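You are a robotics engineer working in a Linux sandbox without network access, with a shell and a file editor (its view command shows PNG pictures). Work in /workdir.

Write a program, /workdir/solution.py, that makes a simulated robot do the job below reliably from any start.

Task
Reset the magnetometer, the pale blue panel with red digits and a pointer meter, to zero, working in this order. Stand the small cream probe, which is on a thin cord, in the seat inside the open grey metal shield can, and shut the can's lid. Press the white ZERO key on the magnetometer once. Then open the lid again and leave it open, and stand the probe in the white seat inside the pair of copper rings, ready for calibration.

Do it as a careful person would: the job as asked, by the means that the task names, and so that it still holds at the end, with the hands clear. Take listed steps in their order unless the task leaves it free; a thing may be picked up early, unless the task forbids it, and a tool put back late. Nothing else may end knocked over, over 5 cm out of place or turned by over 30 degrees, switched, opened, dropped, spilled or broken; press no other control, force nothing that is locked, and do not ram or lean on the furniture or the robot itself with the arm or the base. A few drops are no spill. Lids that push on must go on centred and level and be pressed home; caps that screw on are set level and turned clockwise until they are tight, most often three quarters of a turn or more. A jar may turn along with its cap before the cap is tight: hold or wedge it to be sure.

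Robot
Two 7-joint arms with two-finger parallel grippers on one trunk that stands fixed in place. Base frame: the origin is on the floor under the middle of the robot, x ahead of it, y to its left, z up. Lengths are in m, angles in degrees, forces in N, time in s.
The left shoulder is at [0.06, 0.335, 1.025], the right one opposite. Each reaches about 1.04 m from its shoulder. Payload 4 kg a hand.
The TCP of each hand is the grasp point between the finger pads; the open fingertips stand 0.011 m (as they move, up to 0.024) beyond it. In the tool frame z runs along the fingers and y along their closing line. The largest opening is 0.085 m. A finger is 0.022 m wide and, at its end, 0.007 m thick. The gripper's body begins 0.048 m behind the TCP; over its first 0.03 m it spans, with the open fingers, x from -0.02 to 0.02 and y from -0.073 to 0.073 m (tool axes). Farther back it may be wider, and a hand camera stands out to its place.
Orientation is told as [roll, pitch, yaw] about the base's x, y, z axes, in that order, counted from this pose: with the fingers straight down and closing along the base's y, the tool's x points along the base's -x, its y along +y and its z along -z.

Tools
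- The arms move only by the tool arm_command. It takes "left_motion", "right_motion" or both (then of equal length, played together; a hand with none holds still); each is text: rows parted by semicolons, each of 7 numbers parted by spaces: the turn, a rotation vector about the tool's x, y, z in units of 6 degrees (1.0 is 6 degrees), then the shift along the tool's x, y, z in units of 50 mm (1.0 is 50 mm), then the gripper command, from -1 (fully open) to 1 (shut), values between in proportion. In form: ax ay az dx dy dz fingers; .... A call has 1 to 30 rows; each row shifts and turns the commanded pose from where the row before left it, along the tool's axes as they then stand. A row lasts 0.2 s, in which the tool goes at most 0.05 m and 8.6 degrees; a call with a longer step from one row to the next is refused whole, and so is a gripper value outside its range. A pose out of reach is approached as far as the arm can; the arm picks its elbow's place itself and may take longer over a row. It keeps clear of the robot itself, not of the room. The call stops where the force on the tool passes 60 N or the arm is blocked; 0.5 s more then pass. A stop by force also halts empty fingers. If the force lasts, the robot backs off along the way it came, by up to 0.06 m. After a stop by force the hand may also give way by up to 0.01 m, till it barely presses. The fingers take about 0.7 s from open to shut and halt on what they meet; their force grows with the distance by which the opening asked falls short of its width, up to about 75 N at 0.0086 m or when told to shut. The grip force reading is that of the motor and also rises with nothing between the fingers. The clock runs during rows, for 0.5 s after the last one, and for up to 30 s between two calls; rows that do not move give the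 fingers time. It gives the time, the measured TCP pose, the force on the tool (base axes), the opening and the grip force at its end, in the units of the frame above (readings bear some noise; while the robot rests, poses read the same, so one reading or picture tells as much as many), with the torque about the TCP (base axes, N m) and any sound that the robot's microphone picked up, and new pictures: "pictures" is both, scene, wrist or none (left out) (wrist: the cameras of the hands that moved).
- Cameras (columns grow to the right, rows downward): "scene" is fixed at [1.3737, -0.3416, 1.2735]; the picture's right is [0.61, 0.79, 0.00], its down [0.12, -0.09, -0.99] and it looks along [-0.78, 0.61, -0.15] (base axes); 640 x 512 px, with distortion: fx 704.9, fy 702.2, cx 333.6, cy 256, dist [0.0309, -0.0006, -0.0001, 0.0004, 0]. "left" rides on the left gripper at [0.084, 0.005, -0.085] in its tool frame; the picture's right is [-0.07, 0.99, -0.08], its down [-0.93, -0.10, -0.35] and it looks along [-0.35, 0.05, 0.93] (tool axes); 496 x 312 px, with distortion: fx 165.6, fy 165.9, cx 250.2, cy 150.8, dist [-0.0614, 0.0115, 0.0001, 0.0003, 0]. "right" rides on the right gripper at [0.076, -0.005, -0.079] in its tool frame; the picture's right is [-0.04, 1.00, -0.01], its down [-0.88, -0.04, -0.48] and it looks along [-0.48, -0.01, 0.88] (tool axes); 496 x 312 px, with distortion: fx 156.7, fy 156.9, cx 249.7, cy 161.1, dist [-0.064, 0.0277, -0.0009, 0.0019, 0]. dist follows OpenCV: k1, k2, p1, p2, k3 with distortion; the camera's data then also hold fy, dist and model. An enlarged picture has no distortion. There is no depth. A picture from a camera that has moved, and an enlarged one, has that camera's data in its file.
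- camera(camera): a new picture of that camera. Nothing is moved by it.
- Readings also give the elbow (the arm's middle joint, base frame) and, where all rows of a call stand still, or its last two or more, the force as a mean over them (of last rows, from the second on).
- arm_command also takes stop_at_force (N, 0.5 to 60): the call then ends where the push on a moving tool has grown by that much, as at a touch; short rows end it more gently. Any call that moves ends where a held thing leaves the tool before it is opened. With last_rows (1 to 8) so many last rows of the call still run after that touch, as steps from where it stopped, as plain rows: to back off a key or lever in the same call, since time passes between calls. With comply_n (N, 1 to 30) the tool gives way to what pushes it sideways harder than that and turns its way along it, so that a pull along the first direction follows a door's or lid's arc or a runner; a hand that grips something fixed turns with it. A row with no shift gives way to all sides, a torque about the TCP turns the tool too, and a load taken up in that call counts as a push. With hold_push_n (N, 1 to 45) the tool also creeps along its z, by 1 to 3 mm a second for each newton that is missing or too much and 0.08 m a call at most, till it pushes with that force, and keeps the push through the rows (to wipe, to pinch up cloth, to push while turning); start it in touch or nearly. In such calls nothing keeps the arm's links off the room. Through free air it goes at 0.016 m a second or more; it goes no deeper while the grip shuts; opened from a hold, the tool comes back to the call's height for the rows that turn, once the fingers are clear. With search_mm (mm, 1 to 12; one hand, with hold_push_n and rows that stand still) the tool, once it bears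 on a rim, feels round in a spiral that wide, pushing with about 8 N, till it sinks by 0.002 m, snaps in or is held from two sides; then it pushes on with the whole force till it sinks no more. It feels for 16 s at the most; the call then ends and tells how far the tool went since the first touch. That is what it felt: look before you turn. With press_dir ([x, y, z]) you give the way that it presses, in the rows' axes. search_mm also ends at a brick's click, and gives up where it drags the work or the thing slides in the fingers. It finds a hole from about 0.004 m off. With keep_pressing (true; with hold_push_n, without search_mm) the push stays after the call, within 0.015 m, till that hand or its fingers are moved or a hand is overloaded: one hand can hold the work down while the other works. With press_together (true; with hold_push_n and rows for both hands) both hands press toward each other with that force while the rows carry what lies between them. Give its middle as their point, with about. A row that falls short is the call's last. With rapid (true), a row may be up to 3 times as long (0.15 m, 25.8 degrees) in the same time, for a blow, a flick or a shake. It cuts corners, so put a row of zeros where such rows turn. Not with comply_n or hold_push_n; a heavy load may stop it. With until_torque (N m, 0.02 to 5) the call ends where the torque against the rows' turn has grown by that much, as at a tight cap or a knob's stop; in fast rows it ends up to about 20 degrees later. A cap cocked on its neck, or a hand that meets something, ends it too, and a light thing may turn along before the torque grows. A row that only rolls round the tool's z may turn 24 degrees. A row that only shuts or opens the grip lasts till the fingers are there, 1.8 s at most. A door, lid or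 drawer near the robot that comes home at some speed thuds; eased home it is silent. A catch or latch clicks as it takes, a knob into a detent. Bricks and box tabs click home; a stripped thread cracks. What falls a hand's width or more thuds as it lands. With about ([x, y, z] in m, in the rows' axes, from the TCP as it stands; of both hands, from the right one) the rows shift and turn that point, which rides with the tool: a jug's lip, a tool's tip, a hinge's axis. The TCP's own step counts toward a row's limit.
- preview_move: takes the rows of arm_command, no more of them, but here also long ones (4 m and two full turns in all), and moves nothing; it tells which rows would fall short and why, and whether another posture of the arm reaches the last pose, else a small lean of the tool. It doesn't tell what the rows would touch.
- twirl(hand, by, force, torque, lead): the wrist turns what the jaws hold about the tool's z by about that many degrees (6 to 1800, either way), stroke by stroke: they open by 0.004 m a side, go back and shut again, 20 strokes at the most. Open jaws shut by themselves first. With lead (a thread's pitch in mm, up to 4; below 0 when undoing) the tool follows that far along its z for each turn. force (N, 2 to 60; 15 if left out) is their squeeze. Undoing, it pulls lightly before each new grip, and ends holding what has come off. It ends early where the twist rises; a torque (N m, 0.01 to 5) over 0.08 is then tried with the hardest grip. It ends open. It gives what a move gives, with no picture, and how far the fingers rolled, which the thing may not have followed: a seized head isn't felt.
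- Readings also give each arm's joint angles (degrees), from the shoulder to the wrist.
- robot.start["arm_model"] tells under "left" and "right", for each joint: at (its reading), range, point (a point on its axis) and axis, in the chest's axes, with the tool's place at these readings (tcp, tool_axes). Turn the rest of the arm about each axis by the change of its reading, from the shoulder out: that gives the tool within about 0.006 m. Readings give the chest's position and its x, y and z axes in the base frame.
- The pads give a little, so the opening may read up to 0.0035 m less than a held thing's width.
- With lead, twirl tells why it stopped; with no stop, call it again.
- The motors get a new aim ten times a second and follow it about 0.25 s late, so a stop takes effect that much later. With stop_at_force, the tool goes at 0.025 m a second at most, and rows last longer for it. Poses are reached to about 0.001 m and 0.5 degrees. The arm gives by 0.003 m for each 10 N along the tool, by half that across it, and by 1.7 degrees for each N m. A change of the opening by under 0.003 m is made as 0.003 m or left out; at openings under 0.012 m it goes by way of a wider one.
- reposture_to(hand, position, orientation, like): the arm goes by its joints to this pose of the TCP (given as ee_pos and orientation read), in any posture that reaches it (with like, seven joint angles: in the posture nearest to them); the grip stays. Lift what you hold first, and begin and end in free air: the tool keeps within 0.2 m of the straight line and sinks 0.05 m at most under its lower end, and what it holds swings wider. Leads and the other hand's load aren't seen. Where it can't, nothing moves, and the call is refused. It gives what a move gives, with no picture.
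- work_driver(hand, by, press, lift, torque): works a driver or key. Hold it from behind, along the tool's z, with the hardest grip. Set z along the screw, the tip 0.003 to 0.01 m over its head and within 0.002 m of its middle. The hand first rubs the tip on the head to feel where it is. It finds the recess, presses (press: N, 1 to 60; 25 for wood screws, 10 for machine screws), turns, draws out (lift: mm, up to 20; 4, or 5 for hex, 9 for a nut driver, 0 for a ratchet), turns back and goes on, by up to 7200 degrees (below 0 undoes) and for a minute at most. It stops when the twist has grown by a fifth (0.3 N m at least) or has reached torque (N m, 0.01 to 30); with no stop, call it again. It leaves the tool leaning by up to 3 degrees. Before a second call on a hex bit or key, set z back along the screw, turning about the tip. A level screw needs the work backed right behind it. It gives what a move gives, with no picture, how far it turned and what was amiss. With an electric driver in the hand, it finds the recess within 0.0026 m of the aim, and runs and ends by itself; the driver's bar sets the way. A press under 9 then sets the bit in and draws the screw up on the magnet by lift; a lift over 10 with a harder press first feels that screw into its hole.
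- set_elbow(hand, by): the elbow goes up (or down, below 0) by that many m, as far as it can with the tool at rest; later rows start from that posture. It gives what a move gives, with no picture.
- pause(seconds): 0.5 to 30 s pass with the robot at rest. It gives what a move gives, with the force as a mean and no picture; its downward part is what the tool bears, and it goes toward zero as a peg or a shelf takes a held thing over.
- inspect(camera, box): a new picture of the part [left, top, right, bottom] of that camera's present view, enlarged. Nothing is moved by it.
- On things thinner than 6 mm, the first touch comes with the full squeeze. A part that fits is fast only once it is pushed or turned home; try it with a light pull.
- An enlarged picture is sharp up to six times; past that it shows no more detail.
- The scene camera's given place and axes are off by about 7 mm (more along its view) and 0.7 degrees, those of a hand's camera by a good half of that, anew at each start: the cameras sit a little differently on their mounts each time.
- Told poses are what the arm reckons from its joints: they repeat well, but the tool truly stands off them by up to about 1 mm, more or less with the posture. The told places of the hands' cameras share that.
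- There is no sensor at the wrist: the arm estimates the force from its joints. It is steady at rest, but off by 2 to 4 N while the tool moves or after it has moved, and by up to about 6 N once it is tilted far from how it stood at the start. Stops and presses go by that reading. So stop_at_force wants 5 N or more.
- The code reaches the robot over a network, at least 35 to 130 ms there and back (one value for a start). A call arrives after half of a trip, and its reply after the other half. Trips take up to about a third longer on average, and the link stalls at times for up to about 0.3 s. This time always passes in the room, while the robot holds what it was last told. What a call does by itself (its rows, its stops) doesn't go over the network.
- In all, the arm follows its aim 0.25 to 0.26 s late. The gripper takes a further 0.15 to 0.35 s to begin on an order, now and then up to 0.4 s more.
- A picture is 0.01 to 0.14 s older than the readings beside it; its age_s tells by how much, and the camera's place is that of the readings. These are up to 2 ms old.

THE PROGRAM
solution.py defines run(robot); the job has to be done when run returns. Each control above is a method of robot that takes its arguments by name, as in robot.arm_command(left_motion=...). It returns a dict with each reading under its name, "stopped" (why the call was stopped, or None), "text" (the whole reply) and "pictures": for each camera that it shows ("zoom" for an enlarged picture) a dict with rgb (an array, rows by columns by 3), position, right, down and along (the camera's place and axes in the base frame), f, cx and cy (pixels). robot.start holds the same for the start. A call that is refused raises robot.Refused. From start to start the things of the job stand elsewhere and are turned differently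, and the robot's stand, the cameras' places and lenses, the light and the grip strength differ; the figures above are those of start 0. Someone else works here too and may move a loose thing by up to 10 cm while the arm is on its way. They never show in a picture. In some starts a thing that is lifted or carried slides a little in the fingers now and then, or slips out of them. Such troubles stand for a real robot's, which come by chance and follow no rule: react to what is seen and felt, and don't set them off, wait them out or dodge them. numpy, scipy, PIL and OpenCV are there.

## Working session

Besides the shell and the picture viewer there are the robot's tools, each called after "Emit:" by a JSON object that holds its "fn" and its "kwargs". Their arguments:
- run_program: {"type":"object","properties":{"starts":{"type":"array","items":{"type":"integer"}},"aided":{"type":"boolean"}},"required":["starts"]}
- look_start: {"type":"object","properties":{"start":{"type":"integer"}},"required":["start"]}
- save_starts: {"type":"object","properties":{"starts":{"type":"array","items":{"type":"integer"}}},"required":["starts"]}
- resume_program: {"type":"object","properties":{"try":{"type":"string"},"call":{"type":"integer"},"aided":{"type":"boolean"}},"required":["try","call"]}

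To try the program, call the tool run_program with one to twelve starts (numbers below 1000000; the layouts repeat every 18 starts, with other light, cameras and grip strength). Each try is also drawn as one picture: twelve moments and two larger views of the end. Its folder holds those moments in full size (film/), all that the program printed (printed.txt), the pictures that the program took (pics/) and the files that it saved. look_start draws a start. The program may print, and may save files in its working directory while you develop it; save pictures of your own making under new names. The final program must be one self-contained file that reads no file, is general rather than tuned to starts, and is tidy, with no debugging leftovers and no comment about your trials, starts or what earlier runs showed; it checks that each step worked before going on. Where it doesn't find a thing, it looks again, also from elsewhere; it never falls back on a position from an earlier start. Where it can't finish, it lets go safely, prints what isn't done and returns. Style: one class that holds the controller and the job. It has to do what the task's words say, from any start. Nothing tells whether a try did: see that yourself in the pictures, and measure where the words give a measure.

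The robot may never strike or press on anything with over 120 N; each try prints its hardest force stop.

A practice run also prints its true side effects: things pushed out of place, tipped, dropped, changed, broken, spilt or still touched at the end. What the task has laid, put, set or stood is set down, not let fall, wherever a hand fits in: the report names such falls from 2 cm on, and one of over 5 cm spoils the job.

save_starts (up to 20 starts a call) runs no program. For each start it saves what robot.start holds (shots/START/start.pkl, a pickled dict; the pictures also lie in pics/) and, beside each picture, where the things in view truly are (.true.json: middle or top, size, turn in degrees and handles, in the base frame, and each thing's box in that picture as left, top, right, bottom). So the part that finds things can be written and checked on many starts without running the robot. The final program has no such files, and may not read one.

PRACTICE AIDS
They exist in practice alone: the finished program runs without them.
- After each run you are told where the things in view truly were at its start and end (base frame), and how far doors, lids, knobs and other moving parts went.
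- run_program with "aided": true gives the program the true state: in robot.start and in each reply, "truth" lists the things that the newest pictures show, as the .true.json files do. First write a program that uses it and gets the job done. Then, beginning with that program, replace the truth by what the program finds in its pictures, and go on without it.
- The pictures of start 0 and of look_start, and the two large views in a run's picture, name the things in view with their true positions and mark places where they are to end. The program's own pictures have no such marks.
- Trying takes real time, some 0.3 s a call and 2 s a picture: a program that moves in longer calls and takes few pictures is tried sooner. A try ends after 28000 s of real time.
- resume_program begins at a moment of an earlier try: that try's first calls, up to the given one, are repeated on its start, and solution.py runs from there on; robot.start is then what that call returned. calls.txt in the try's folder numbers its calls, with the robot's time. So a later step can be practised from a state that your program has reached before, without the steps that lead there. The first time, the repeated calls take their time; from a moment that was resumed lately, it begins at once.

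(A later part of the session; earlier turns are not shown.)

```bash
cd /workdir && ls . dev src && wc -l src/*.py && cat src/a_geom.py src/b_shapes.py
```

```text
.:
dev
pics
runs
shots
solution.py
src
start0

dev:
aid1.py
aid2.py
aid3.py
aid4.py
aid5.py
ba.py
build.sh
cams.pkl
clean.py
dims.py
ed.py
hands0.png
hands1.png
lib0.py
m.png
m2.png
mont.py
quiet.py
scenes0.png
scenes1.png
show.py
show2.py
slides.py
summ.py
t_cam.py
t_coarse.py
t_col.py
t_cream.py
t_cu.py
t_expo.py
t_find.py
t_fit.py
t_mag.py
t_mag2.py
t_mag3.py
t_mag4.py
t_probe.py
t_rest.py
t_w.py
util.py
wrap.py

src:
a_geom.py
b_shapes.py
c_see.py
d_find.py
e_arm.py
f_job.py
  149 src/a_geom.py
   58 src/b_shapes.py
  173 src/c_see.py
  154 src/d_find.py
  104 src/e_arm.py
  581 src/f_job.py
 1219 total
"""Zero a magnetometer: probe into the shield can, lid shut, ZERO key, lid open, probe into the rings.

Poses are 4 x 4 matrices in the base frame. Each thing has a frame of its own, with x along the
bench, y toward the panels and z up, and is found by fitting its shape to the pictures.
"""
import functools
import itertools
from collections import namedtuple

import cv2
import numpy as np
from scipy import ndimage, optimize
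from scipy.sparse import csgraph
from scipy.spatial.transform import Rotation

View = namedtuple("View", "image pose focal centre dist blockers")
Shape = namedtuple("Shape", "blocks edges bevel")
Fit = namedtuple("Fit", "pose support")
Grip = namedtuple("Grip", "quarter tool cost")

UP = np.array([0.0, 0.0, 1.0])
NO_SHIFT = np.zeros((1, 3))


# ---------------------------------------------------------------- poses

def frame(position, rotation):
    pose = np.eye(4)
    pose[:3, :3], pose[:3, 3] = rotation, position
    return pose


def shift(x, y, z):
    return frame((x, y, z), np.eye(3))


def turn(axis, degrees):
    return frame((0, 0, 0), Rotation.from_euler(axis, degrees, degrees=True).as_matrix())


def inverse(pose):
    return frame(-pose[:3, 3] @ pose[:3, :3], pose[:3, :3].T)


def place(pose, points):
    return np.asarray(points, float) @ pose[:3, :3].T + pose[:3, 3]


def nudge(pose, step):
    """Shift along and turn about the pose's own axes (m, rad)."""
    return pose @ frame(step[:3], Rotation.from_rotvec(step[3:]).as_matrix())


def step_between(start, end):
    change = inverse(start) @ end
    return np.r_[change[:3, 3], Rotation.from_matrix(change[:3, :3]).as_rotvec()]


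def line(start, end, stride, sweep=8.0):
    """Evenly spaced poses after start, up to end, at most stride (m) and sweep (degrees) apart."""
    step = step_between(start, end)
    count = int(max(np.linalg.norm(step[:3]) / stride, np.degrees(np.linalg.norm(step[3:])) / sweep)) + 1
    return [nudge(start, step * (index + 1) / count) for index in range(count)]


def unit(vectors):
    return vectors / (np.linalg.norm(vectors, axis=-1, keepdims=True) + 1e-12)


def span(low, high, spacing):
    return np.linspace(low, high, int(round((high - low) / spacing)) + 1)


def grid(*axes):
    return np.stack(np.meshgrid(*axes, indexing="ij"), axis=-1).astype(float)


def cube(half, spacing):
    return grid(*[span(-half, half, spacing)] * 3).reshape(-1, 3)


# ---------------------------------------------------------------- shapes

def slab(half_x, half_y, bottom, top):
    return (-half_x, -half_y, bottom), (half_x, half_y, top)


def walls(outer, inner, bottom, top):
    return [((-outer, -outer, bottom), (-inner, outer, top)), ((-outer, -outer, bottom), (outer, -inner, top)),
            ((-outer, inner, bottom), (outer, outer, top)), ((inner, -outer, bottom), (outer, outer, top))]


def outline(block, spacing, inset=0.004):
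    """Points along a block's edges, each with the outward normals of the two faces that meet there."""
    corners, rows = np.array(block), []
    for along, first, second in ((0, 1, 2), (1, 2, 0), (2, 0, 1)):
        low, high = corners[0, along] + inset, corners[1, along] - inset
        for at, i, j in itertools.product(span(low, high, spacing) if high >= low else (), (0, 1), (0, 1)):
            row = np.zeros((3, 3))
            row[0, [along, first, second]] = at, corners[i, first], corners[j, second]
            row[1, first], row[2, second] = 2 * i - 1, 2 * j - 1
            rows.append(row)
    return np.array(rows)


def mouth(half, height, spacing):
    """The same for the inner edge of a square opening that faces up."""
    edges = outline(slab(half, half, height, height), spacing)
    edges = edges[edges[:, 1:, 2].sum(axis=1) > 0]
    edges[:, 1:, :2] *= -1
    return edges


def fingertip(width):
    """How far the fingertips stand beyond the TCP at an opening."""
    return np.sqrt(0.0572 ** 2 - (width / 2 - 0.006) ** 2) - 0.0334


def solids(blocks, pose):
    """Blocks at a pose, as rows of: three axes, the middle and the half sizes."""
    blocks = np.array(blocks)
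    rows = np.empty((len(blocks), 5, 3))
    rows[:, :3] = pose[:3, :3].T
    rows[:, 3] = place(pose, blocks.mean(axis=1))
    rows[:, 4] = np.abs(blocks[:, 1] - blocks[:, 0]) / 2
    return rows


def within(bodies, points):
    """Each point in each body's own axes."""
    axes = bodies[:, :3]
    return (points @ axes.reshape(-1, 3).T).reshape(len(points), -1, 3) - np.einsum("bij,bj->bi", axes, bodies[:, 3])


def clearance(bodies, points):
    """Least distance from the points to the bodies, below zero inside one."""
    beyond = np.abs(within(bodies, points)) - bodies[:, 4]
    return (np.linalg.norm(np.maximum(beyond, 0), axis=2) + np.minimum(beyond.max(axis=2), 0)).min()


def in_sight(bodies, eye, points):
    """Which points have no body between them and the eye."""
    start = within(bodies, points)
    way = within(bodies, eye[None]) - start + 1e-12
    half = bodies[:, 4] - 0.0012
    first, second = (-half - start) / way, (half - start) / way
    enter, leave = np.minimum(first, second).max(axis=2), np.maximum(first, second).min(axis=2)
    return ~((enter < leave) & (leave > 0) & (leave < 1)).any(axis=1)



def make_shape(blocks, outlined, mouths=(), bevel=0.0008, spacing=0.005):
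    edges = [outline(block, spacing) for block in outlined] + [mouth(*opening, spacing) for opening in mouths]
    return Shape(blocks, np.concatenate(edges), bevel)


def pads_shape(width):
    """The edges of the finger pads that face the hand's camera, without their rounded corners."""
    tip, inner = fingertip(width) + 0.0014, width / 2 + 0.0005
    blocks = [((-0.0126, low, tip - 0.0404), (0.0126, low + 0.0054, tip)) for low in (inner, -inner - 0.0054)]
    edges = np.concatenate([outline(block, 0.0015, 0.001) for block in blocks])
    x, y, z = edges[:, 0].T
    facing = (x > 0.0125) | (np.isclose(np.abs(y), inner) & (z > tip - 0.039))
    return Shape(blocks, edges[facing & ((z < tip - 0.006) | (np.abs(x) < 0.006))], 0.0008)


def ring_points(radius, count):
    angles = np.radians(np.linspace(-60, 240, count))
    return np.array([(x, radius * np.cos(angle), 0.044 + radius * np.sin(angle))
                     for x in (-RING_GAP / 2, RING_GAP / 2) for angle in angles])


# The can and the coil count from the floor of their seat, the lid from its hinge, the probe from
# its foot (the cord leaves along x) and the magnetometer from the face of the ZERO key.
SEAT_DEPTH, RING_GAP = 0.03, 0.148
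SEAT = walls(0.0215, 0.0165, 0, SEAT_DEPTH)
SEAT_OUTSIDE, SEAT_MOUTH = slab(0.0215, 0.0215, 0, SEAT_DEPTH), (0.0165, SEAT_DEPTH)
CAN_OVER_BENCH, COIL_OVER_BENCH, HOLDER_OVER_BENCH = 0.05, 0.075, 0.008
CAN = make_shape([slab(0.05, 0.05, -CAN_OVER_BENCH, 0), *walls(0.05, 0.045, 0, 0.06), *SEAT],
                 [slab(0.0498, 0.0498, -CAN_OVER_BENCH, 0.06), SEAT_OUTSIDE], [(0.045, 0.06), SEAT_MOUTH])
PEDESTAL = slab(0.0245, 0.0245, -0.053, 0)
COIL = make_shape([slab(0.1, 0.1, -COIL_OVER_BENCH, -0.053), PEDESTAL, *SEAT,
                   *((point - 0.008, point + 0.008) for point in ring_points(0.095, 30))],
                  [PEDESTAL, SEAT_OUTSIDE], [SEAT_MOUTH], spacing=0.003)
HOLDER = [slab(0.025, 0.025, -HOLDER_OVER_BENCH, 0), *SEAT]
HINGE = shift(0, 0.052, 0.062)
TAB = ((-0.03, -0.117, 0.0435), (0.03, -0.102, 0.0485))
LID_BOX = np.add([slab(0.0498, 0.0498, 0.001, 0.048), slab(0.05, 0.05, 0.044, 0.048),
                  *walls(0.05, 0.045, 0.001, 0.048)[:3]], (0, -0.052, 0))
LID = make_shape([*LID_BOX[1:], TAB], [LID_BOX[0], TAB])
PROBE_WIDTH, PROBE_LENGTH, CORD_HEIGHT = 0.028, 0.09, 0.078
PROBE_BODY = slab(PROBE_WIDTH / 2, PROBE_WIDTH / 2, 0, PROBE_LENGTH)
PROBE = make_shape([PROBE_BODY], [PROBE_BODY], bevel=0.003, spacing=0.003)
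STANDING_PROBE = PROBE._replace(edges=PROBE.edges[PROBE.edges[:, 0, 2] > 0.038])  # a seat may hide the rest
KEY_CAPS = [((x - 0.018, 0, -0.011), (x + 0.018, 0.005, 0.011)) for x in (0, 0.06)]
KEYS = make_shape(KEY_CAPS, KEY_CAPS, spacing=0.002)
BLUE_KEY, DISPLAY = (0.06, 0, 0), (-0.06, 0.005, 0.0885)
DISPLAY_GLASS = np.add(slab(0.104, 0.0005, -0.0155, 0.0155), DISPLAY)
WINDOW = make_shape([DISPLAY_GLASS], [DISPLAY_GLASS])
CORD_ROOT = ((0.012, -0.0023, CORD_HEIGHT - 0.0023), (0.03, 0.0023, CORD_HEIGHT + 0.0023))
CORD = make_shape([PROBE_BODY], [CORD_ROOT], bevel=0.0023, spacing=0.001)
# The wall of panels, then the rows of knobs and the cord's socket that stand out of it.
RACK = [((-1.5, 0.006, -0.2), (1.5, 0.4, 0.4)), ((-1.5, -0.018, -0.03), (-0.068, 0.006, 0.04)),
        ((-1.5, -0.018, 0.18), (0.1, 0.006, 0.26)), ((0.18, -0.015, -0.035), (0.21, 0.006, -0.005))]
BLOCKS = {"can": CAN.blocks, "lid": LID.blocks, "coil": COIL.blocks, "holder": HOLDER, "probe": PROBE.blocks,
          "magnetometer": RACK}
WORK_WIDTH = 0.42  # The hands stay high farther than this to either side of the magnetometer.
```

```bash
cd /workdir && cat src/c_see.py src/d_find.py
```

```text
# ---------------------------------------------------------------- pictures

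# How far a guess may be off along (m) and about (rad) its own axes.
UPRIGHT = (0.02, 0.02, 0.02, 0, 0, 0.05)
LOOSE = (0.01, 0.01, 0.01, 0.05, 0.05, 0.05)
BETWEEN_PADS = (0.002, 0.01, 0.01, 0.05, 0, 0)
UNTURNED = (0.005, 0.005, 0.005, 0, 0, 0)
SCENE_MOUNT = (0.007, 0.007, 0.012, 0.012, 0.012, 0.012)
WELL_SEEN = 0.5  # the share of a shape's edges that a fit has to find
GLARE = 235  # brighter than this in all colours, a picture shows nothing


def make_view(picture, correction, blockers):
    axes = Rotation.from_matrix(np.column_stack([picture["right"], picture["down"], picture["along"]]))
    return View(np.asarray(picture["rgb"], np.float32), frame(picture["position"], axes.as_matrix()) @ correction,
                np.array([picture["f"], picture.get("fy", picture["f"])]),
                np.array([picture["cx"], picture["cy"]]) - 0.5, picture.get("dist", (0, 0))[:2], blockers)


def project(view, points):
    """Pixels of points; those far out of the camera's field land far off the picture."""
    local = place(inverse(view.pose), points)
    flat = local[..., :2] / np.maximum(local[..., 2:], 1e-3)
    radius = np.minimum((flat ** 2).sum(axis=-1, keepdims=True), 4.0)
    pixels = flat * (1 + view.dist[0] * radius + view.dist[1] * radius ** 2) * view.focal + view.centre
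    return np.where(radius < 4.0, pixels, -1000.0)


def on_picture(view, pixels, margin=0):
    return ((pixels >= margin) & (pixels <= np.array(view.image.shape[1::-1]) - 1 - margin)).all(axis=-1)


def pixels_per_metre(view, point):
    return view.focal[0] / max(place(inverse(view.pose), point)[2], 0.05)


def sample(image, pixels):
    """Image values at pixels, zero off the picture."""
    flat = pixels.reshape(-1, 2).astype(np.float32)
    padded = np.pad(flat, ((0, -len(flat) % 1024), (0, 0))).reshape(-1, 1024, 2)
    values = cv2.remap(image, padded, None, cv2.INTER_LINEAR)
    return values.reshape(-1, *image.shape[2:])[:len(flat)].reshape(*pixels.shape[:-1], *image.shape[2:])


def blur(image, sigma):
    return cv2.GaussianBlur(image.astype(np.float32), (0, 0), sigma)


def slopes(view, sigma):
    """Gradients of the three log colours, to the right and downward: rows x columns x 3, twice."""
    smooth = blur(np.log(view.image + 25), sigma)
    return [cv2.Sobel(smooth, cv2.CV_32F, *order, scale=sigma / 3.2) for order in ((1, 0), (0, 1))]


def seen_edges(view, shape, pose):
    """The shape's edge points that a view shows, and the directions across them in the picture."""
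    eye = view.pose[:3, 3]
    first, second = shape.edges[:, 1] @ pose[:3, :3].T, shape.edges[:, 2] @ pose[:3, :3].T
    corner, along = place(pose, shape.edges[:, 0]), np.cross(first, second)
    faces = np.stack([((eye - corner) * normal).sum(axis=1) > 0 for normal in (first, second)])
    grazing = unit(np.cross(along, eye - corner))
    grazing *= np.sign((grazing * (first + second)).sum(axis=1, keepdims=True))
    outward = np.where(faces.all(axis=0)[:, None], unit(first + second), grazing)
    points = corner + shape.bevel * (outward - first - second)
    pixels = project(view, points)
    end_on = np.abs((along * unit(eye - corner)).sum(axis=1)) > 0.975
    shown = faces.any(axis=0) & ~end_on & on_picture(view, pixels, 6)
    if shape.bevel > 0.002:
        shown &= ~faces.all(axis=0)
    shown &= in_sight(np.concatenate([solids(shape.blocks, pose), view.blockers]), eye, corner)
    across = unit(project(view, points + 0.001 * along) - pixels)[:, ::-1] * (1, -1)
    return points[shown], across[shown]


def edge_maps(view, size):
    """Where the picture has edges, blurred by size (px), for each of twelve directions across them."""
    right, down = slopes(view, max(0.8, size / 2))
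    xx, xy, yy = (right * right).sum(axis=2), (right * down).sum(axis=2), (down * down).sum(axis=2)
    power = xx + yy + 1e-9
    shares = (0.5 + ((xx - yy) / 2 * np.cos(angle) + xy * np.sin(angle)) / power
              for angle in np.arange(12, dtype=np.float32) * np.pi / 6)
    return [blur(np.square(share * share * share) * power / (power + 0.12 ** 2), size / 2) for share in shares]


def edge_scorer(views, shape, chance=0.0):
    """A function that tells how well the pictures' edges agree with the shape, for each offset of a pose."""
    sparse = shape._replace(edges=shape.edges[::1 + 2 * (len(shape.edges) // 250)])
    maps = functools.cache(lambda index, size: edge_maps(views[index], size))

    def score(pose, offsets, slack):
        total = np.zeros(len(offsets))
        for index, view in enumerate(views):
            points, across = seen_edges(view, sparse, pose)
            size = 1.5 ** round(np.log(np.clip(slack * pixels_per_metre(view, pose[:3, 3]), 1, 20)) / np.log(1.5))
            sectors = np.round(np.arctan2(across[:, 1], across[:, 0]) / np.pi * 12).astype(int) % 12
            for sector in np.unique(sectors):
                pixels = project(view, offsets[:, None] + points[sectors == sector])
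                found = sample(maps(index, size)[sector], pixels) - chance
                total += found.sum(axis=1) / max(len(points), len(sparse.edges) / 6)
        return total

    return score


def best_pose(score, poses, offsets, slack):
    """The best of all the poses, each shifted by each of the offsets."""
    scores = np.array([score(pose, offsets, slack) for pose in poses])
    which, offset = np.unravel_index(scores.argmax(), scores.shape)
    return shift(*offsets[offset]) @ poses[which]


def match_edges(view, gradients, shape, pose, reach):
    """Pair edge points with the picture's edges: the gaps (m), their slopes by the pose, their strengths."""
    points, across = seen_edges(view, shape, pose)
    if not len(points):
        return np.zeros(0), np.zeros((0, 6)), np.zeros(0)
    pixels = project(view, points)
    rates = np.stack([((project(view, points + 1e-4 * axis) - pixels) * across).sum(axis=1) * 1e4
                      for axis in pose[:3, :3].T], axis=1)
    scale = np.linalg.norm(rates, axis=1, keepdims=True)
    gaps = np.linspace(-reach, reach, 61)
    tried = pixels[:, None] + (scale * gaps)[..., None] * across[:, None]
    right, down = (sample(gradient, tried) for gradient in gradients)
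    contrast = np.linalg.norm(right * across[:, None, :1] + down * across[:, None, 1:], axis=2)
    askew = np.linalg.norm(right * across[:, None, 1:] - down * across[:, None, :1], axis=2)
    crest = (contrast >= ndimage.maximum_filter1d(contrast, 5, axis=1)) & (askew < 0.5 * contrast)
    crest[:, [0, -1]] = False
    strength = crest * contrast ** 2 / (contrast ** 2 + 0.08 ** 2)
    best = (strength * np.sqrt(contrast) * np.exp(-(gaps / reach) ** 2)).argmax(axis=1)
    normals, usable = rates / scale, sample(view.image, tried).min(axis=(1, 2)) < GLARE
    return (gaps[best][usable], np.hstack([normals, np.cross(place(inverse(pose), points), normals)])[usable],
            strength[np.arange(len(best)), best][usable])


def refine(views, shape, guess, doubt, reaches=(0.004, 0.004, 0.003, 0.002, 0.002, 0.0015, 0.0015)):
    """Fit a pose to the edges. doubt holds how far the guess may be off along and about its axes."""
    gradients = [slopes(view, 1.2) for view in views]
    stiffness = np.diag((0.0015 / np.maximum(doubt, 1e-7)) ** 2)
    pose = guess
    for reach in reaches:
        matches = [match_edges(view, gradient, shape, pose, reach) for view, gradient in zip(views, gradients)]
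        gaps, rates, strength = (np.concatenate(parts) for parts in zip(*matches))
        step = np.zeros(6)
        for _ in range(4):
            weighted = rates.T * (strength / (1 + ((gaps - rates @ step) / (0.35 * reach)) ** 2))
            step = np.linalg.solve(weighted @ rates + stiffness,
                                   weighted @ gaps - stiffness @ step_between(guess, pose))
        pose = nudge(pose, step)
    return Fit(pose, strength[np.abs(gaps - rates @ step) < 0.001].sum() / max(len(gaps), 20))


def fit_near(views, shape, guess, radius, doubt, variants=()):
    """Search round a rough pose and its variants (steps from it), then refine the best one."""
    edges = edge_scorer(views, shape)

    def score(pose, offsets, slack):
        strayed = np.linalg.norm(offsets, axis=1) / radius + 10 * np.linalg.norm(step_between(guess, pose)[3:])
        return edges(pose, offsets, slack) * (1 - 0.09 * strayed)

    for share in (1, 1 / 3):
        poses = [nudge(guess, share * np.array(variant)) for variant in variants]
        guess = best_pose(score, [guess, *poses], cube(share * radius, share * radius / 6), share * radius / 6)
    return refine(views, shape, guess, doubt)


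def calibrate(camera, sightings):
    """The least change of a camera's pose by which each ray (in its axes) meets its known point."""
    def misses(step):
        back = inverse(nudge(camera, step * SCENE_MOUNT))
        return np.concatenate([step, *((unit(place(back, point)) - unit(ray)) / 0.0005 for ray, point in sightings)])

    return nudge(np.eye(4), optimize.least_squares(misses, np.zeros(6)).x * SCENE_MOUNT)


# ---------------------------------------------------------------- finding things roughly

def ramp(values, low, high):
    return np.clip((values - low) / (high - low), 0, 1).astype(np.float32)


def hues(view):
    """Log red over green and log green over blue, counted from the picture's prevailing cast."""
    red, green, blue = np.log(blur(view.image, 0.7) + 15).transpose(2, 0, 1)
    lit = green > np.median(green)
    return [hue - np.median(hue[lit]) for hue in (red - green, green - blue)]


def tint_score(views, tints, points, offsets):
    """How much of a colour lies at the points, for each offset; views that agree count the most."""
    shares = (sample(tint, project(view, offsets[..., None, :] + points)).mean(axis=-1)
              for view, tint in zip(views, tints))
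    return sum(np.log(np.maximum(share, 0) + 0.2) for share in shares)


def spot_coil(views):
    """Where the pair of copper rings stands, anywhere in front of the robot."""
    copper = [ramp(red, 0.1, 0.22) * ramp(red + yellow, 0.3, 0.55) for red, yellow in map(hues, views)]
    ridges = functools.cache(lambda size: [2 * (blur(tint, size) - blur(tint, 4 * size)) for tint in copper])
    rings, edges = ring_points(0.095, 16), edge_scorer(views, COIL)

    def score(pose, offsets, size):
        return tint_score(views, ridges(size), place(pose, rings), offsets)

    def settle(pose):
        for stride, size in ((0.012, 4), (0.006, 2), (0.003, 2)):
            turned = [pose @ turn("z", 500 * stride * step) for step in range(-2, 3)]
            pose = best_pose(score, turned, cube(3 * stride, stride), size)
        return pose

    def best(poses):
        return max(map(settle, poses), key=lambda pose: (score(pose, NO_SHIFT, 2) + edges(pose, NO_SHIFT, 0.008))[0])

    cells = grid(span(-0.1, 1.1, 0.035), span(-1.1, 1.1, 0.035), span(0.85, 1.03, 0.03)).reshape(-1, 3)
    rough = best(best_pose(score, [turn("z", yaw)], cells, 6) for yaw in range(-172, 0, 15))
    return best(rough @ shift(x, 0, z) for x in (-RING_GAP, 0, RING_GAP) for z in (-0.04, 0, 0.04))


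def spot_can(views, coil):
    """Where the can stands on the same bench as the coil."""
    offsets = grid(span(-0.05, 0.05, 0.007), span(-0.15, 0.15, 0.007), (-0.008, 0, 0.008)).reshape(-1, 3)
    offsets = offsets @ coil[:3, :3].T
    poses = [coil @ shift(side * along, 0, CAN_OVER_BENCH - COIL_OVER_BENCH)
             for side in (-1, 1) for along in span(0.2, 0.6, 0.1)]
    return best_pose(edge_scorer(views, CAN), poses, offsets, 0.006)


def spot_magnetometer(views, can):
    """Where the panel with the red digits and the blue key is."""
    tints = [hues(view) for view in views]
    digits = [blur(ramp(red - yellow, 0.2, 0.6) * ramp(red, 0.3, 0.6), 2.5) for red, yellow in tints]
    blue = [blur(ramp(red + yellow, -0.5, -0.8), 3) for red, yellow in tints]
    text = DISPLAY + grid(span(-0.075, 0.075, 0.025), [0], [0]).reshape(-1, 3)

    def score(pose, offsets, _):
        return (tint_score(views, digits, place(pose, text), offsets)
                + 0.5 * tint_score(views, blue, place(pose, [BLUE_KEY]), offsets))

    offsets = grid(span(-0.6, 0.6, 0.008), span(0.1, 0.45, 0.008), span(0, 0.3, 0.008)).reshape(-1, 3)
    pose = best_pose(score, [can], offsets @ can[:3, :3].T, None)
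    lit = [sample(tint, project(view, place(pose, text))).mean() > 0.2 for view, tint in zip(views, digits)]
    if sum(lit) < 2:
        raise RuntimeError("the red digits are not seen")
    return pose


def bench_colour(view, bench):
    pixels = project(view, place(bench, grid(span(-0.4, 0.4, 0.01), span(-0.15, 0.15, 0.01), [0]).reshape(-1, 3)))
    colours = sample(view.image, pixels[on_picture(view, pixels)])
    return np.median(colours[colours[:, 2] >= np.median(colours[:, 2])], axis=0)


def cream(view, ground):
    """What is lighter and a little warmer than the ground colour."""
    red, green, blue = np.log((blur(view.image, 1) + 15) / (ground + 15)).transpose(2, 0, 1)
    return (ramp((red + green) / 2, -0.2, 0.15) * (0.2 + 0.8 * ramp(red - blue, 0.02, 0.08))
            * ramp(red - blue, 0.4, 0.25))


def spot_probes(views, tints, zone):
    """Points over the work zone that are cream in all views, likeliest first."""
    cells = place(zone, grid(span(-WORK_WIDTH, WORK_WIDTH, 0.008), span(-0.42, -0.01, 0.008),
                             span(0.014, 0.174, 0.008)).reshape(-1, 3))
    blobs = [blur(tint, 2) - blur(tint, 25) for tint in tints]
    score = tint_score(views, blobs, NO_SHIFT, cells)
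    for _ in range(3):
        spot = cells[score.argmax()]
        score[np.linalg.norm(cells - spot, axis=1) < 0.06] = -np.inf
        yield spot


def fit_probe(views, tints, bench, spot, standing):
    """The pose round a cream spot of a probe that stands, or else of one that leans or lies."""
    shape = STANDING_PROBE if standing else PROBE
    edges = edge_scorer(views, shape)
    tints = [blur(tint, 0.004 * pixels_per_metre(view, spot)) for view, tint in zip(views, tints)]
    core = np.outer(span(shape.edges[:, 0, 2].min() + 0.01, PROBE_LENGTH - 0.01, 0.01), UP)
    foot = shift(*-core.mean(axis=0))

    def colour(pose, offsets, _):
        height = place(pose, PROBE.edges[:, 0])[:, 2].min() + offsets[:, 2] - bench[2, 3]
        return 0.25 * tint_score(views, tints, place(pose, core), offsets) - np.maximum(2 * height, -50 * height - 0.2)

    def score(pose, offsets, slack):
        return colour(pose, offsets, slack) + edges(pose, offsets, slack)

    def settle(pose):
        for stride, angle in ((0.003, 8), (0.0015, 4)):
            turned = [pose @ inverse(foot) @ turn("xyz", angles) @ foot for angles in cube(angle, angle)]
            pose = best_pose(score, turned, cube(2 * stride, stride), stride)
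            pose = best_pose(score, [pose], np.outer(span(-10, 10, 1) * stride, pose[:3, 2]), stride)
        return refine(views, shape, pose, (0.01, 0.01, 0.01, 0.1, 0.1, 0.1))

    rough = []
    for lean, headings in [(0, 5)] if standing else [(22, 8), (45, 12), (68, 16), (90, 24)]:
        for heading in np.arange(headings) * 360 / headings:
            pose = frame(spot, bench[:3, :3]) @ turn("zyz", (-heading, lean, heading)) @ foot
            pose = best_pose(colour, [pose], cube(0.04, 0.005), None) @ turn("z", heading)
            rough.append(best_pose(score, [pose @ turn("z", roll) for roll in (0, 22, -22, 45)],
                                   cube(0.016, 0.004), 0.004))
    rough.sort(key=lambda pose: -score(pose, NO_SHIFT, 0.004)[0])
    return max(map(settle, rough[:8]), key=lambda fit: score(fit.pose, NO_SHIFT, 0.0015)[0])


def is_probe(views, tints, fit):
    """Whether a fit is good, and two views show cream where the probe should be."""
    core = place(fit.pose, np.outer(span(0.005, PROBE_LENGTH - 0.005, 0.005), UP))
    creamy = [(in_sight(view.blockers, view.pose[:3, 3], core) & (sample(tint, project(view, core)) > 0.1)).mean()
              for view, tint in zip(views, tints)]
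    return fit.support > 0.65 and sorted(creamy)[-2] > 0.25


def face_cord(views, probe):
    """Of the eight poses that fill the same space, the one whose cord leaves where the pictures show it."""
    edges, root = edge_scorer(views, CORD, 0.35), shift(PROBE_WIDTH / 2, 0, CORD_HEIGHT)
    bends = [root @ turn("yz", angles) @ inverse(root) for angles in itertools.product((-20, 0, 20), repeat=2)]
    poses = [probe @ end @ turn("z", quarter) for quarter in (0, 90, 180, 270)
             for end in (np.eye(4), shift(0, 0, PROBE_LENGTH) @ turn("x", 180))]
    return max(poses, key=lambda pose: max(edges(pose @ bend, cube(0.002, 0.001), 0.001).max() for bend in bends))


def fit_lid(views, can):
    """The lid's fit and how far it is open, in degrees."""
    swung = [can @ HINGE @ turn("x", -angle) for angle in range(0, 122, 2)]
    rough = best_pose(edge_scorer(views, LID), swung, NO_SHIFT, 0.003)
    fit = refine(views, LID, rough, (0.001, 0.001, 0.001, 0.1, 0, 0.003))
    return fit, -np.degrees(step_between(can, fit.pose)[3])
```

```bash
cd /workdir && cat src/e_arm.py
```

```text
# ---------------------------------------------------------------- arms and hands

SHOULDERS = {"left": np.array([0.06, 0.335, 1.025]), "right": np.array([0.06, -0.335, 1.025])}
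UPPER_ARM, FOREARM, HAND_LENGTH = 0.421, 0.314, 0.309
FINGERS_DOWN = np.diag([-1.0, 1.0, -1.0])
REST_JOINTS = [0, -15, 0, 102, 0, 58, 0]
WIDE_OPEN, AROUND_PROBE, AROUND_TAB, ON_TAB = 0.085, 0.044, 0.078, 0.057
STANDOFF = 0.04
LID_OPEN, TAB_RADIUS = 108, 0.1225
PINCH = shift(-0.003, 0, fingertip(0.06) - 0.005)
FEELERS = 0.0022 * np.array([(0, 0), (0, 0), (0, 1), (0, -1), (1, 0), (-1, 0), (0, 2), (0, -2),
                             (1, 1), (-1, 1), (1, -1), (-1, -1), (0, 3), (0, -3)])


def pointing(tilt):
    """The tool closing along x, tilted from straight down toward y, with its camera on top."""
    return turn("x", tilt) @ turn("z", -90) @ frame((0, 0, 0), FINGERS_DOWN)


def rest_pose(hand, camera):
    """Where a hand waits: high over the bench, and higher still if it would be in that camera's way."""
    axis = place(camera, np.outer(span(0, 1, 0.02), (0, 0, 1)))
    poses = [shift(*SHOULDERS[hand]) @ turn("z", -90) @ shift(0, ahead, up) @ pointing(tilt)
             for ahead, up, tilt in ((0.38, 0.17, 35), (0.43, 0.36, 55))]
    return max(poses, key=lambda pose: min(clearance(solids(hand_blocks(WIDE_OPEN), pose), axis), 0.07))


def hand_blocks(width, margin=0.0):
    """The gripper in the tool frame; margin is added round all but the fingers."""
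    half, tip = width / 2, fingertip(width)
    finger = np.array([((-0.011, half, tip - 0.04), (0.011, half + 0.007, tip)),
                       ((-0.011, half, tip - 0.04), (0.011, half + 0.014, tip - 0.01)),
                       ((-0.02, half, tip - 0.065), (0.02, 0.043 + 0.35 * width, tip - 0.042)),
                       ((-0.02, 0, tip - 0.085), (0.02, 0.055 + 0.17 * width, tip - 0.065))])
    bulk = np.array([slab(0.02, 0.061 + 0.12 * width, -0.1, tip - 0.085), slab(0.044, 0.02, -0.36, -0.085),
                     slab(0.02, 0.044, -0.36, -0.085), ((0.04, -0.022, -0.16), (0.098, 0.022, -0.078)),
                     ((-0.057, -0.018, -0.12), (-0.03, 0.018, -0.08))])
    return np.concatenate([finger, np.sort(finger * (1, -1, 1), axis=1), bulk + [[-margin], [margin]]])


@functools.cache
def hand_points(width):
    return np.concatenate([outline(block, 0.01, 0)[:, 0] for block in hand_blocks(width, 0.007)])


def wrist_state(hand, pose):
    """With the elbow up: the wrist's place from the shoulder, and its swivel, bend and roll in degrees."""
    reach = place(pose, (0, 0, -HAND_LENGTH)) - SHOULDERS[hand]
    distance, side = np.linalg.norm(reach), unit(np.cross(UP, reach))
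    dip = np.arccos(np.clip((distance ** 2 + FOREARM ** 2 - UPPER_ARM ** 2) / (2 * distance * FOREARM), -1, 1))
    forearm = Rotation.from_rotvec(side * dip).apply(reach / distance)
    x, y, z = forearm @ pose[:3, :3]
    swivel = np.arctan2(pose[:3, 2] @ side, pose[:3, 2] @ np.cross(side, forearm))
    return reach, *np.degrees([swivel, np.arccos(np.clip(z, -1, 1)), np.arctan2(y, x)])


def strain(hand, pose):
    """How near the arm comes to one of its limits at a pose; from 1 on it is out of reach."""
    reach, swivel, bend, roll = wrist_state(hand, pose)
    return max(abs(np.linalg.norm(reach) - 0.5) / 0.225, 0.12 / np.hypot(*reach[:2]),
               abs(swivel) / 110, abs(bend - 62) / 52, abs(roll) / 165)


def probe_grips():
    """Ways to hold the probe, each with a cost. The best stop just short of the cord and show the camera its foot."""
    ways = [(CORD_HEIGHT, tilt) for tilt in (5, 20, 30, 38, 45, 52, 60, 70, 80)]
    ways += [(0.042, tilt) for tilt in (40, 65, 90, 115, 140)] + [(0.018, tilt) for tilt in (115, 140, 165)]
    for (height, tilt), quarter, roll in itertools.product(ways, (0, 90, 180, 270), (0, 180)):
        short = 0.004 if height == CORD_HEIGHT and quarter % 180 == 0 else -0.002
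        tool = shift(0, 0, height) @ pointing(tilt) @ shift(0, 0, -fingertip(PROBE_WIDTH) - short) @ turn("z", roll)
        yield Grip(turn("z", quarter), tool, abs(tilt - 55) / 60 + roll / 180)


def tab_grip(hinge, angle, tilts, along=0.0, radius=TAB_RADIUS):
    """The tool's pose when it pinches the lid's tab edge to edge; the tab pivots between the pads."""
    bearing = np.radians(angle + 22)
    return (hinge @ shift(along, -radius * np.cos(bearing), radius * np.sin(bearing))
            @ pointing(np.interp(angle, (0, LID_OPEN), tilts)) @ inverse(PINCH))


def key_touch(key, heading, tilt):
    """The tool's pose when the leading corner of its shut fingers meets the middle of the key."""
    aim = turn("z", heading) @ pointing(tilt)
    inward = aim[1, :3]
    corner = np.array([0.007, np.clip(0.05 * inward[1], -0.006, 0.006), fingertip(0) - 0.004])
    return key @ aim @ shift(*-corner - 0.004 * inward * (1, 0, 1))


def lying_poses(spot):
    """The probe lying on a spot, at any heading, with its cord to either side or up."""
    return [spot @ turn("z", heading) @ shift(0, PROBE_LENGTH / 2, PROBE_WIDTH / 2) @ turn("x", 90) @ turn("z", roll)
            for heading in range(0, 360, 45) for roll in (0, 90, 180)]


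def cheapest(cost, *choices):
    best = min(itertools.product(*choices), key=lambda choice: cost(*choice))
    if cost(*best) == np.inf:
        raise RuntimeError("no hand can get there")
    return best


GRIPS = list(probe_grips())
```

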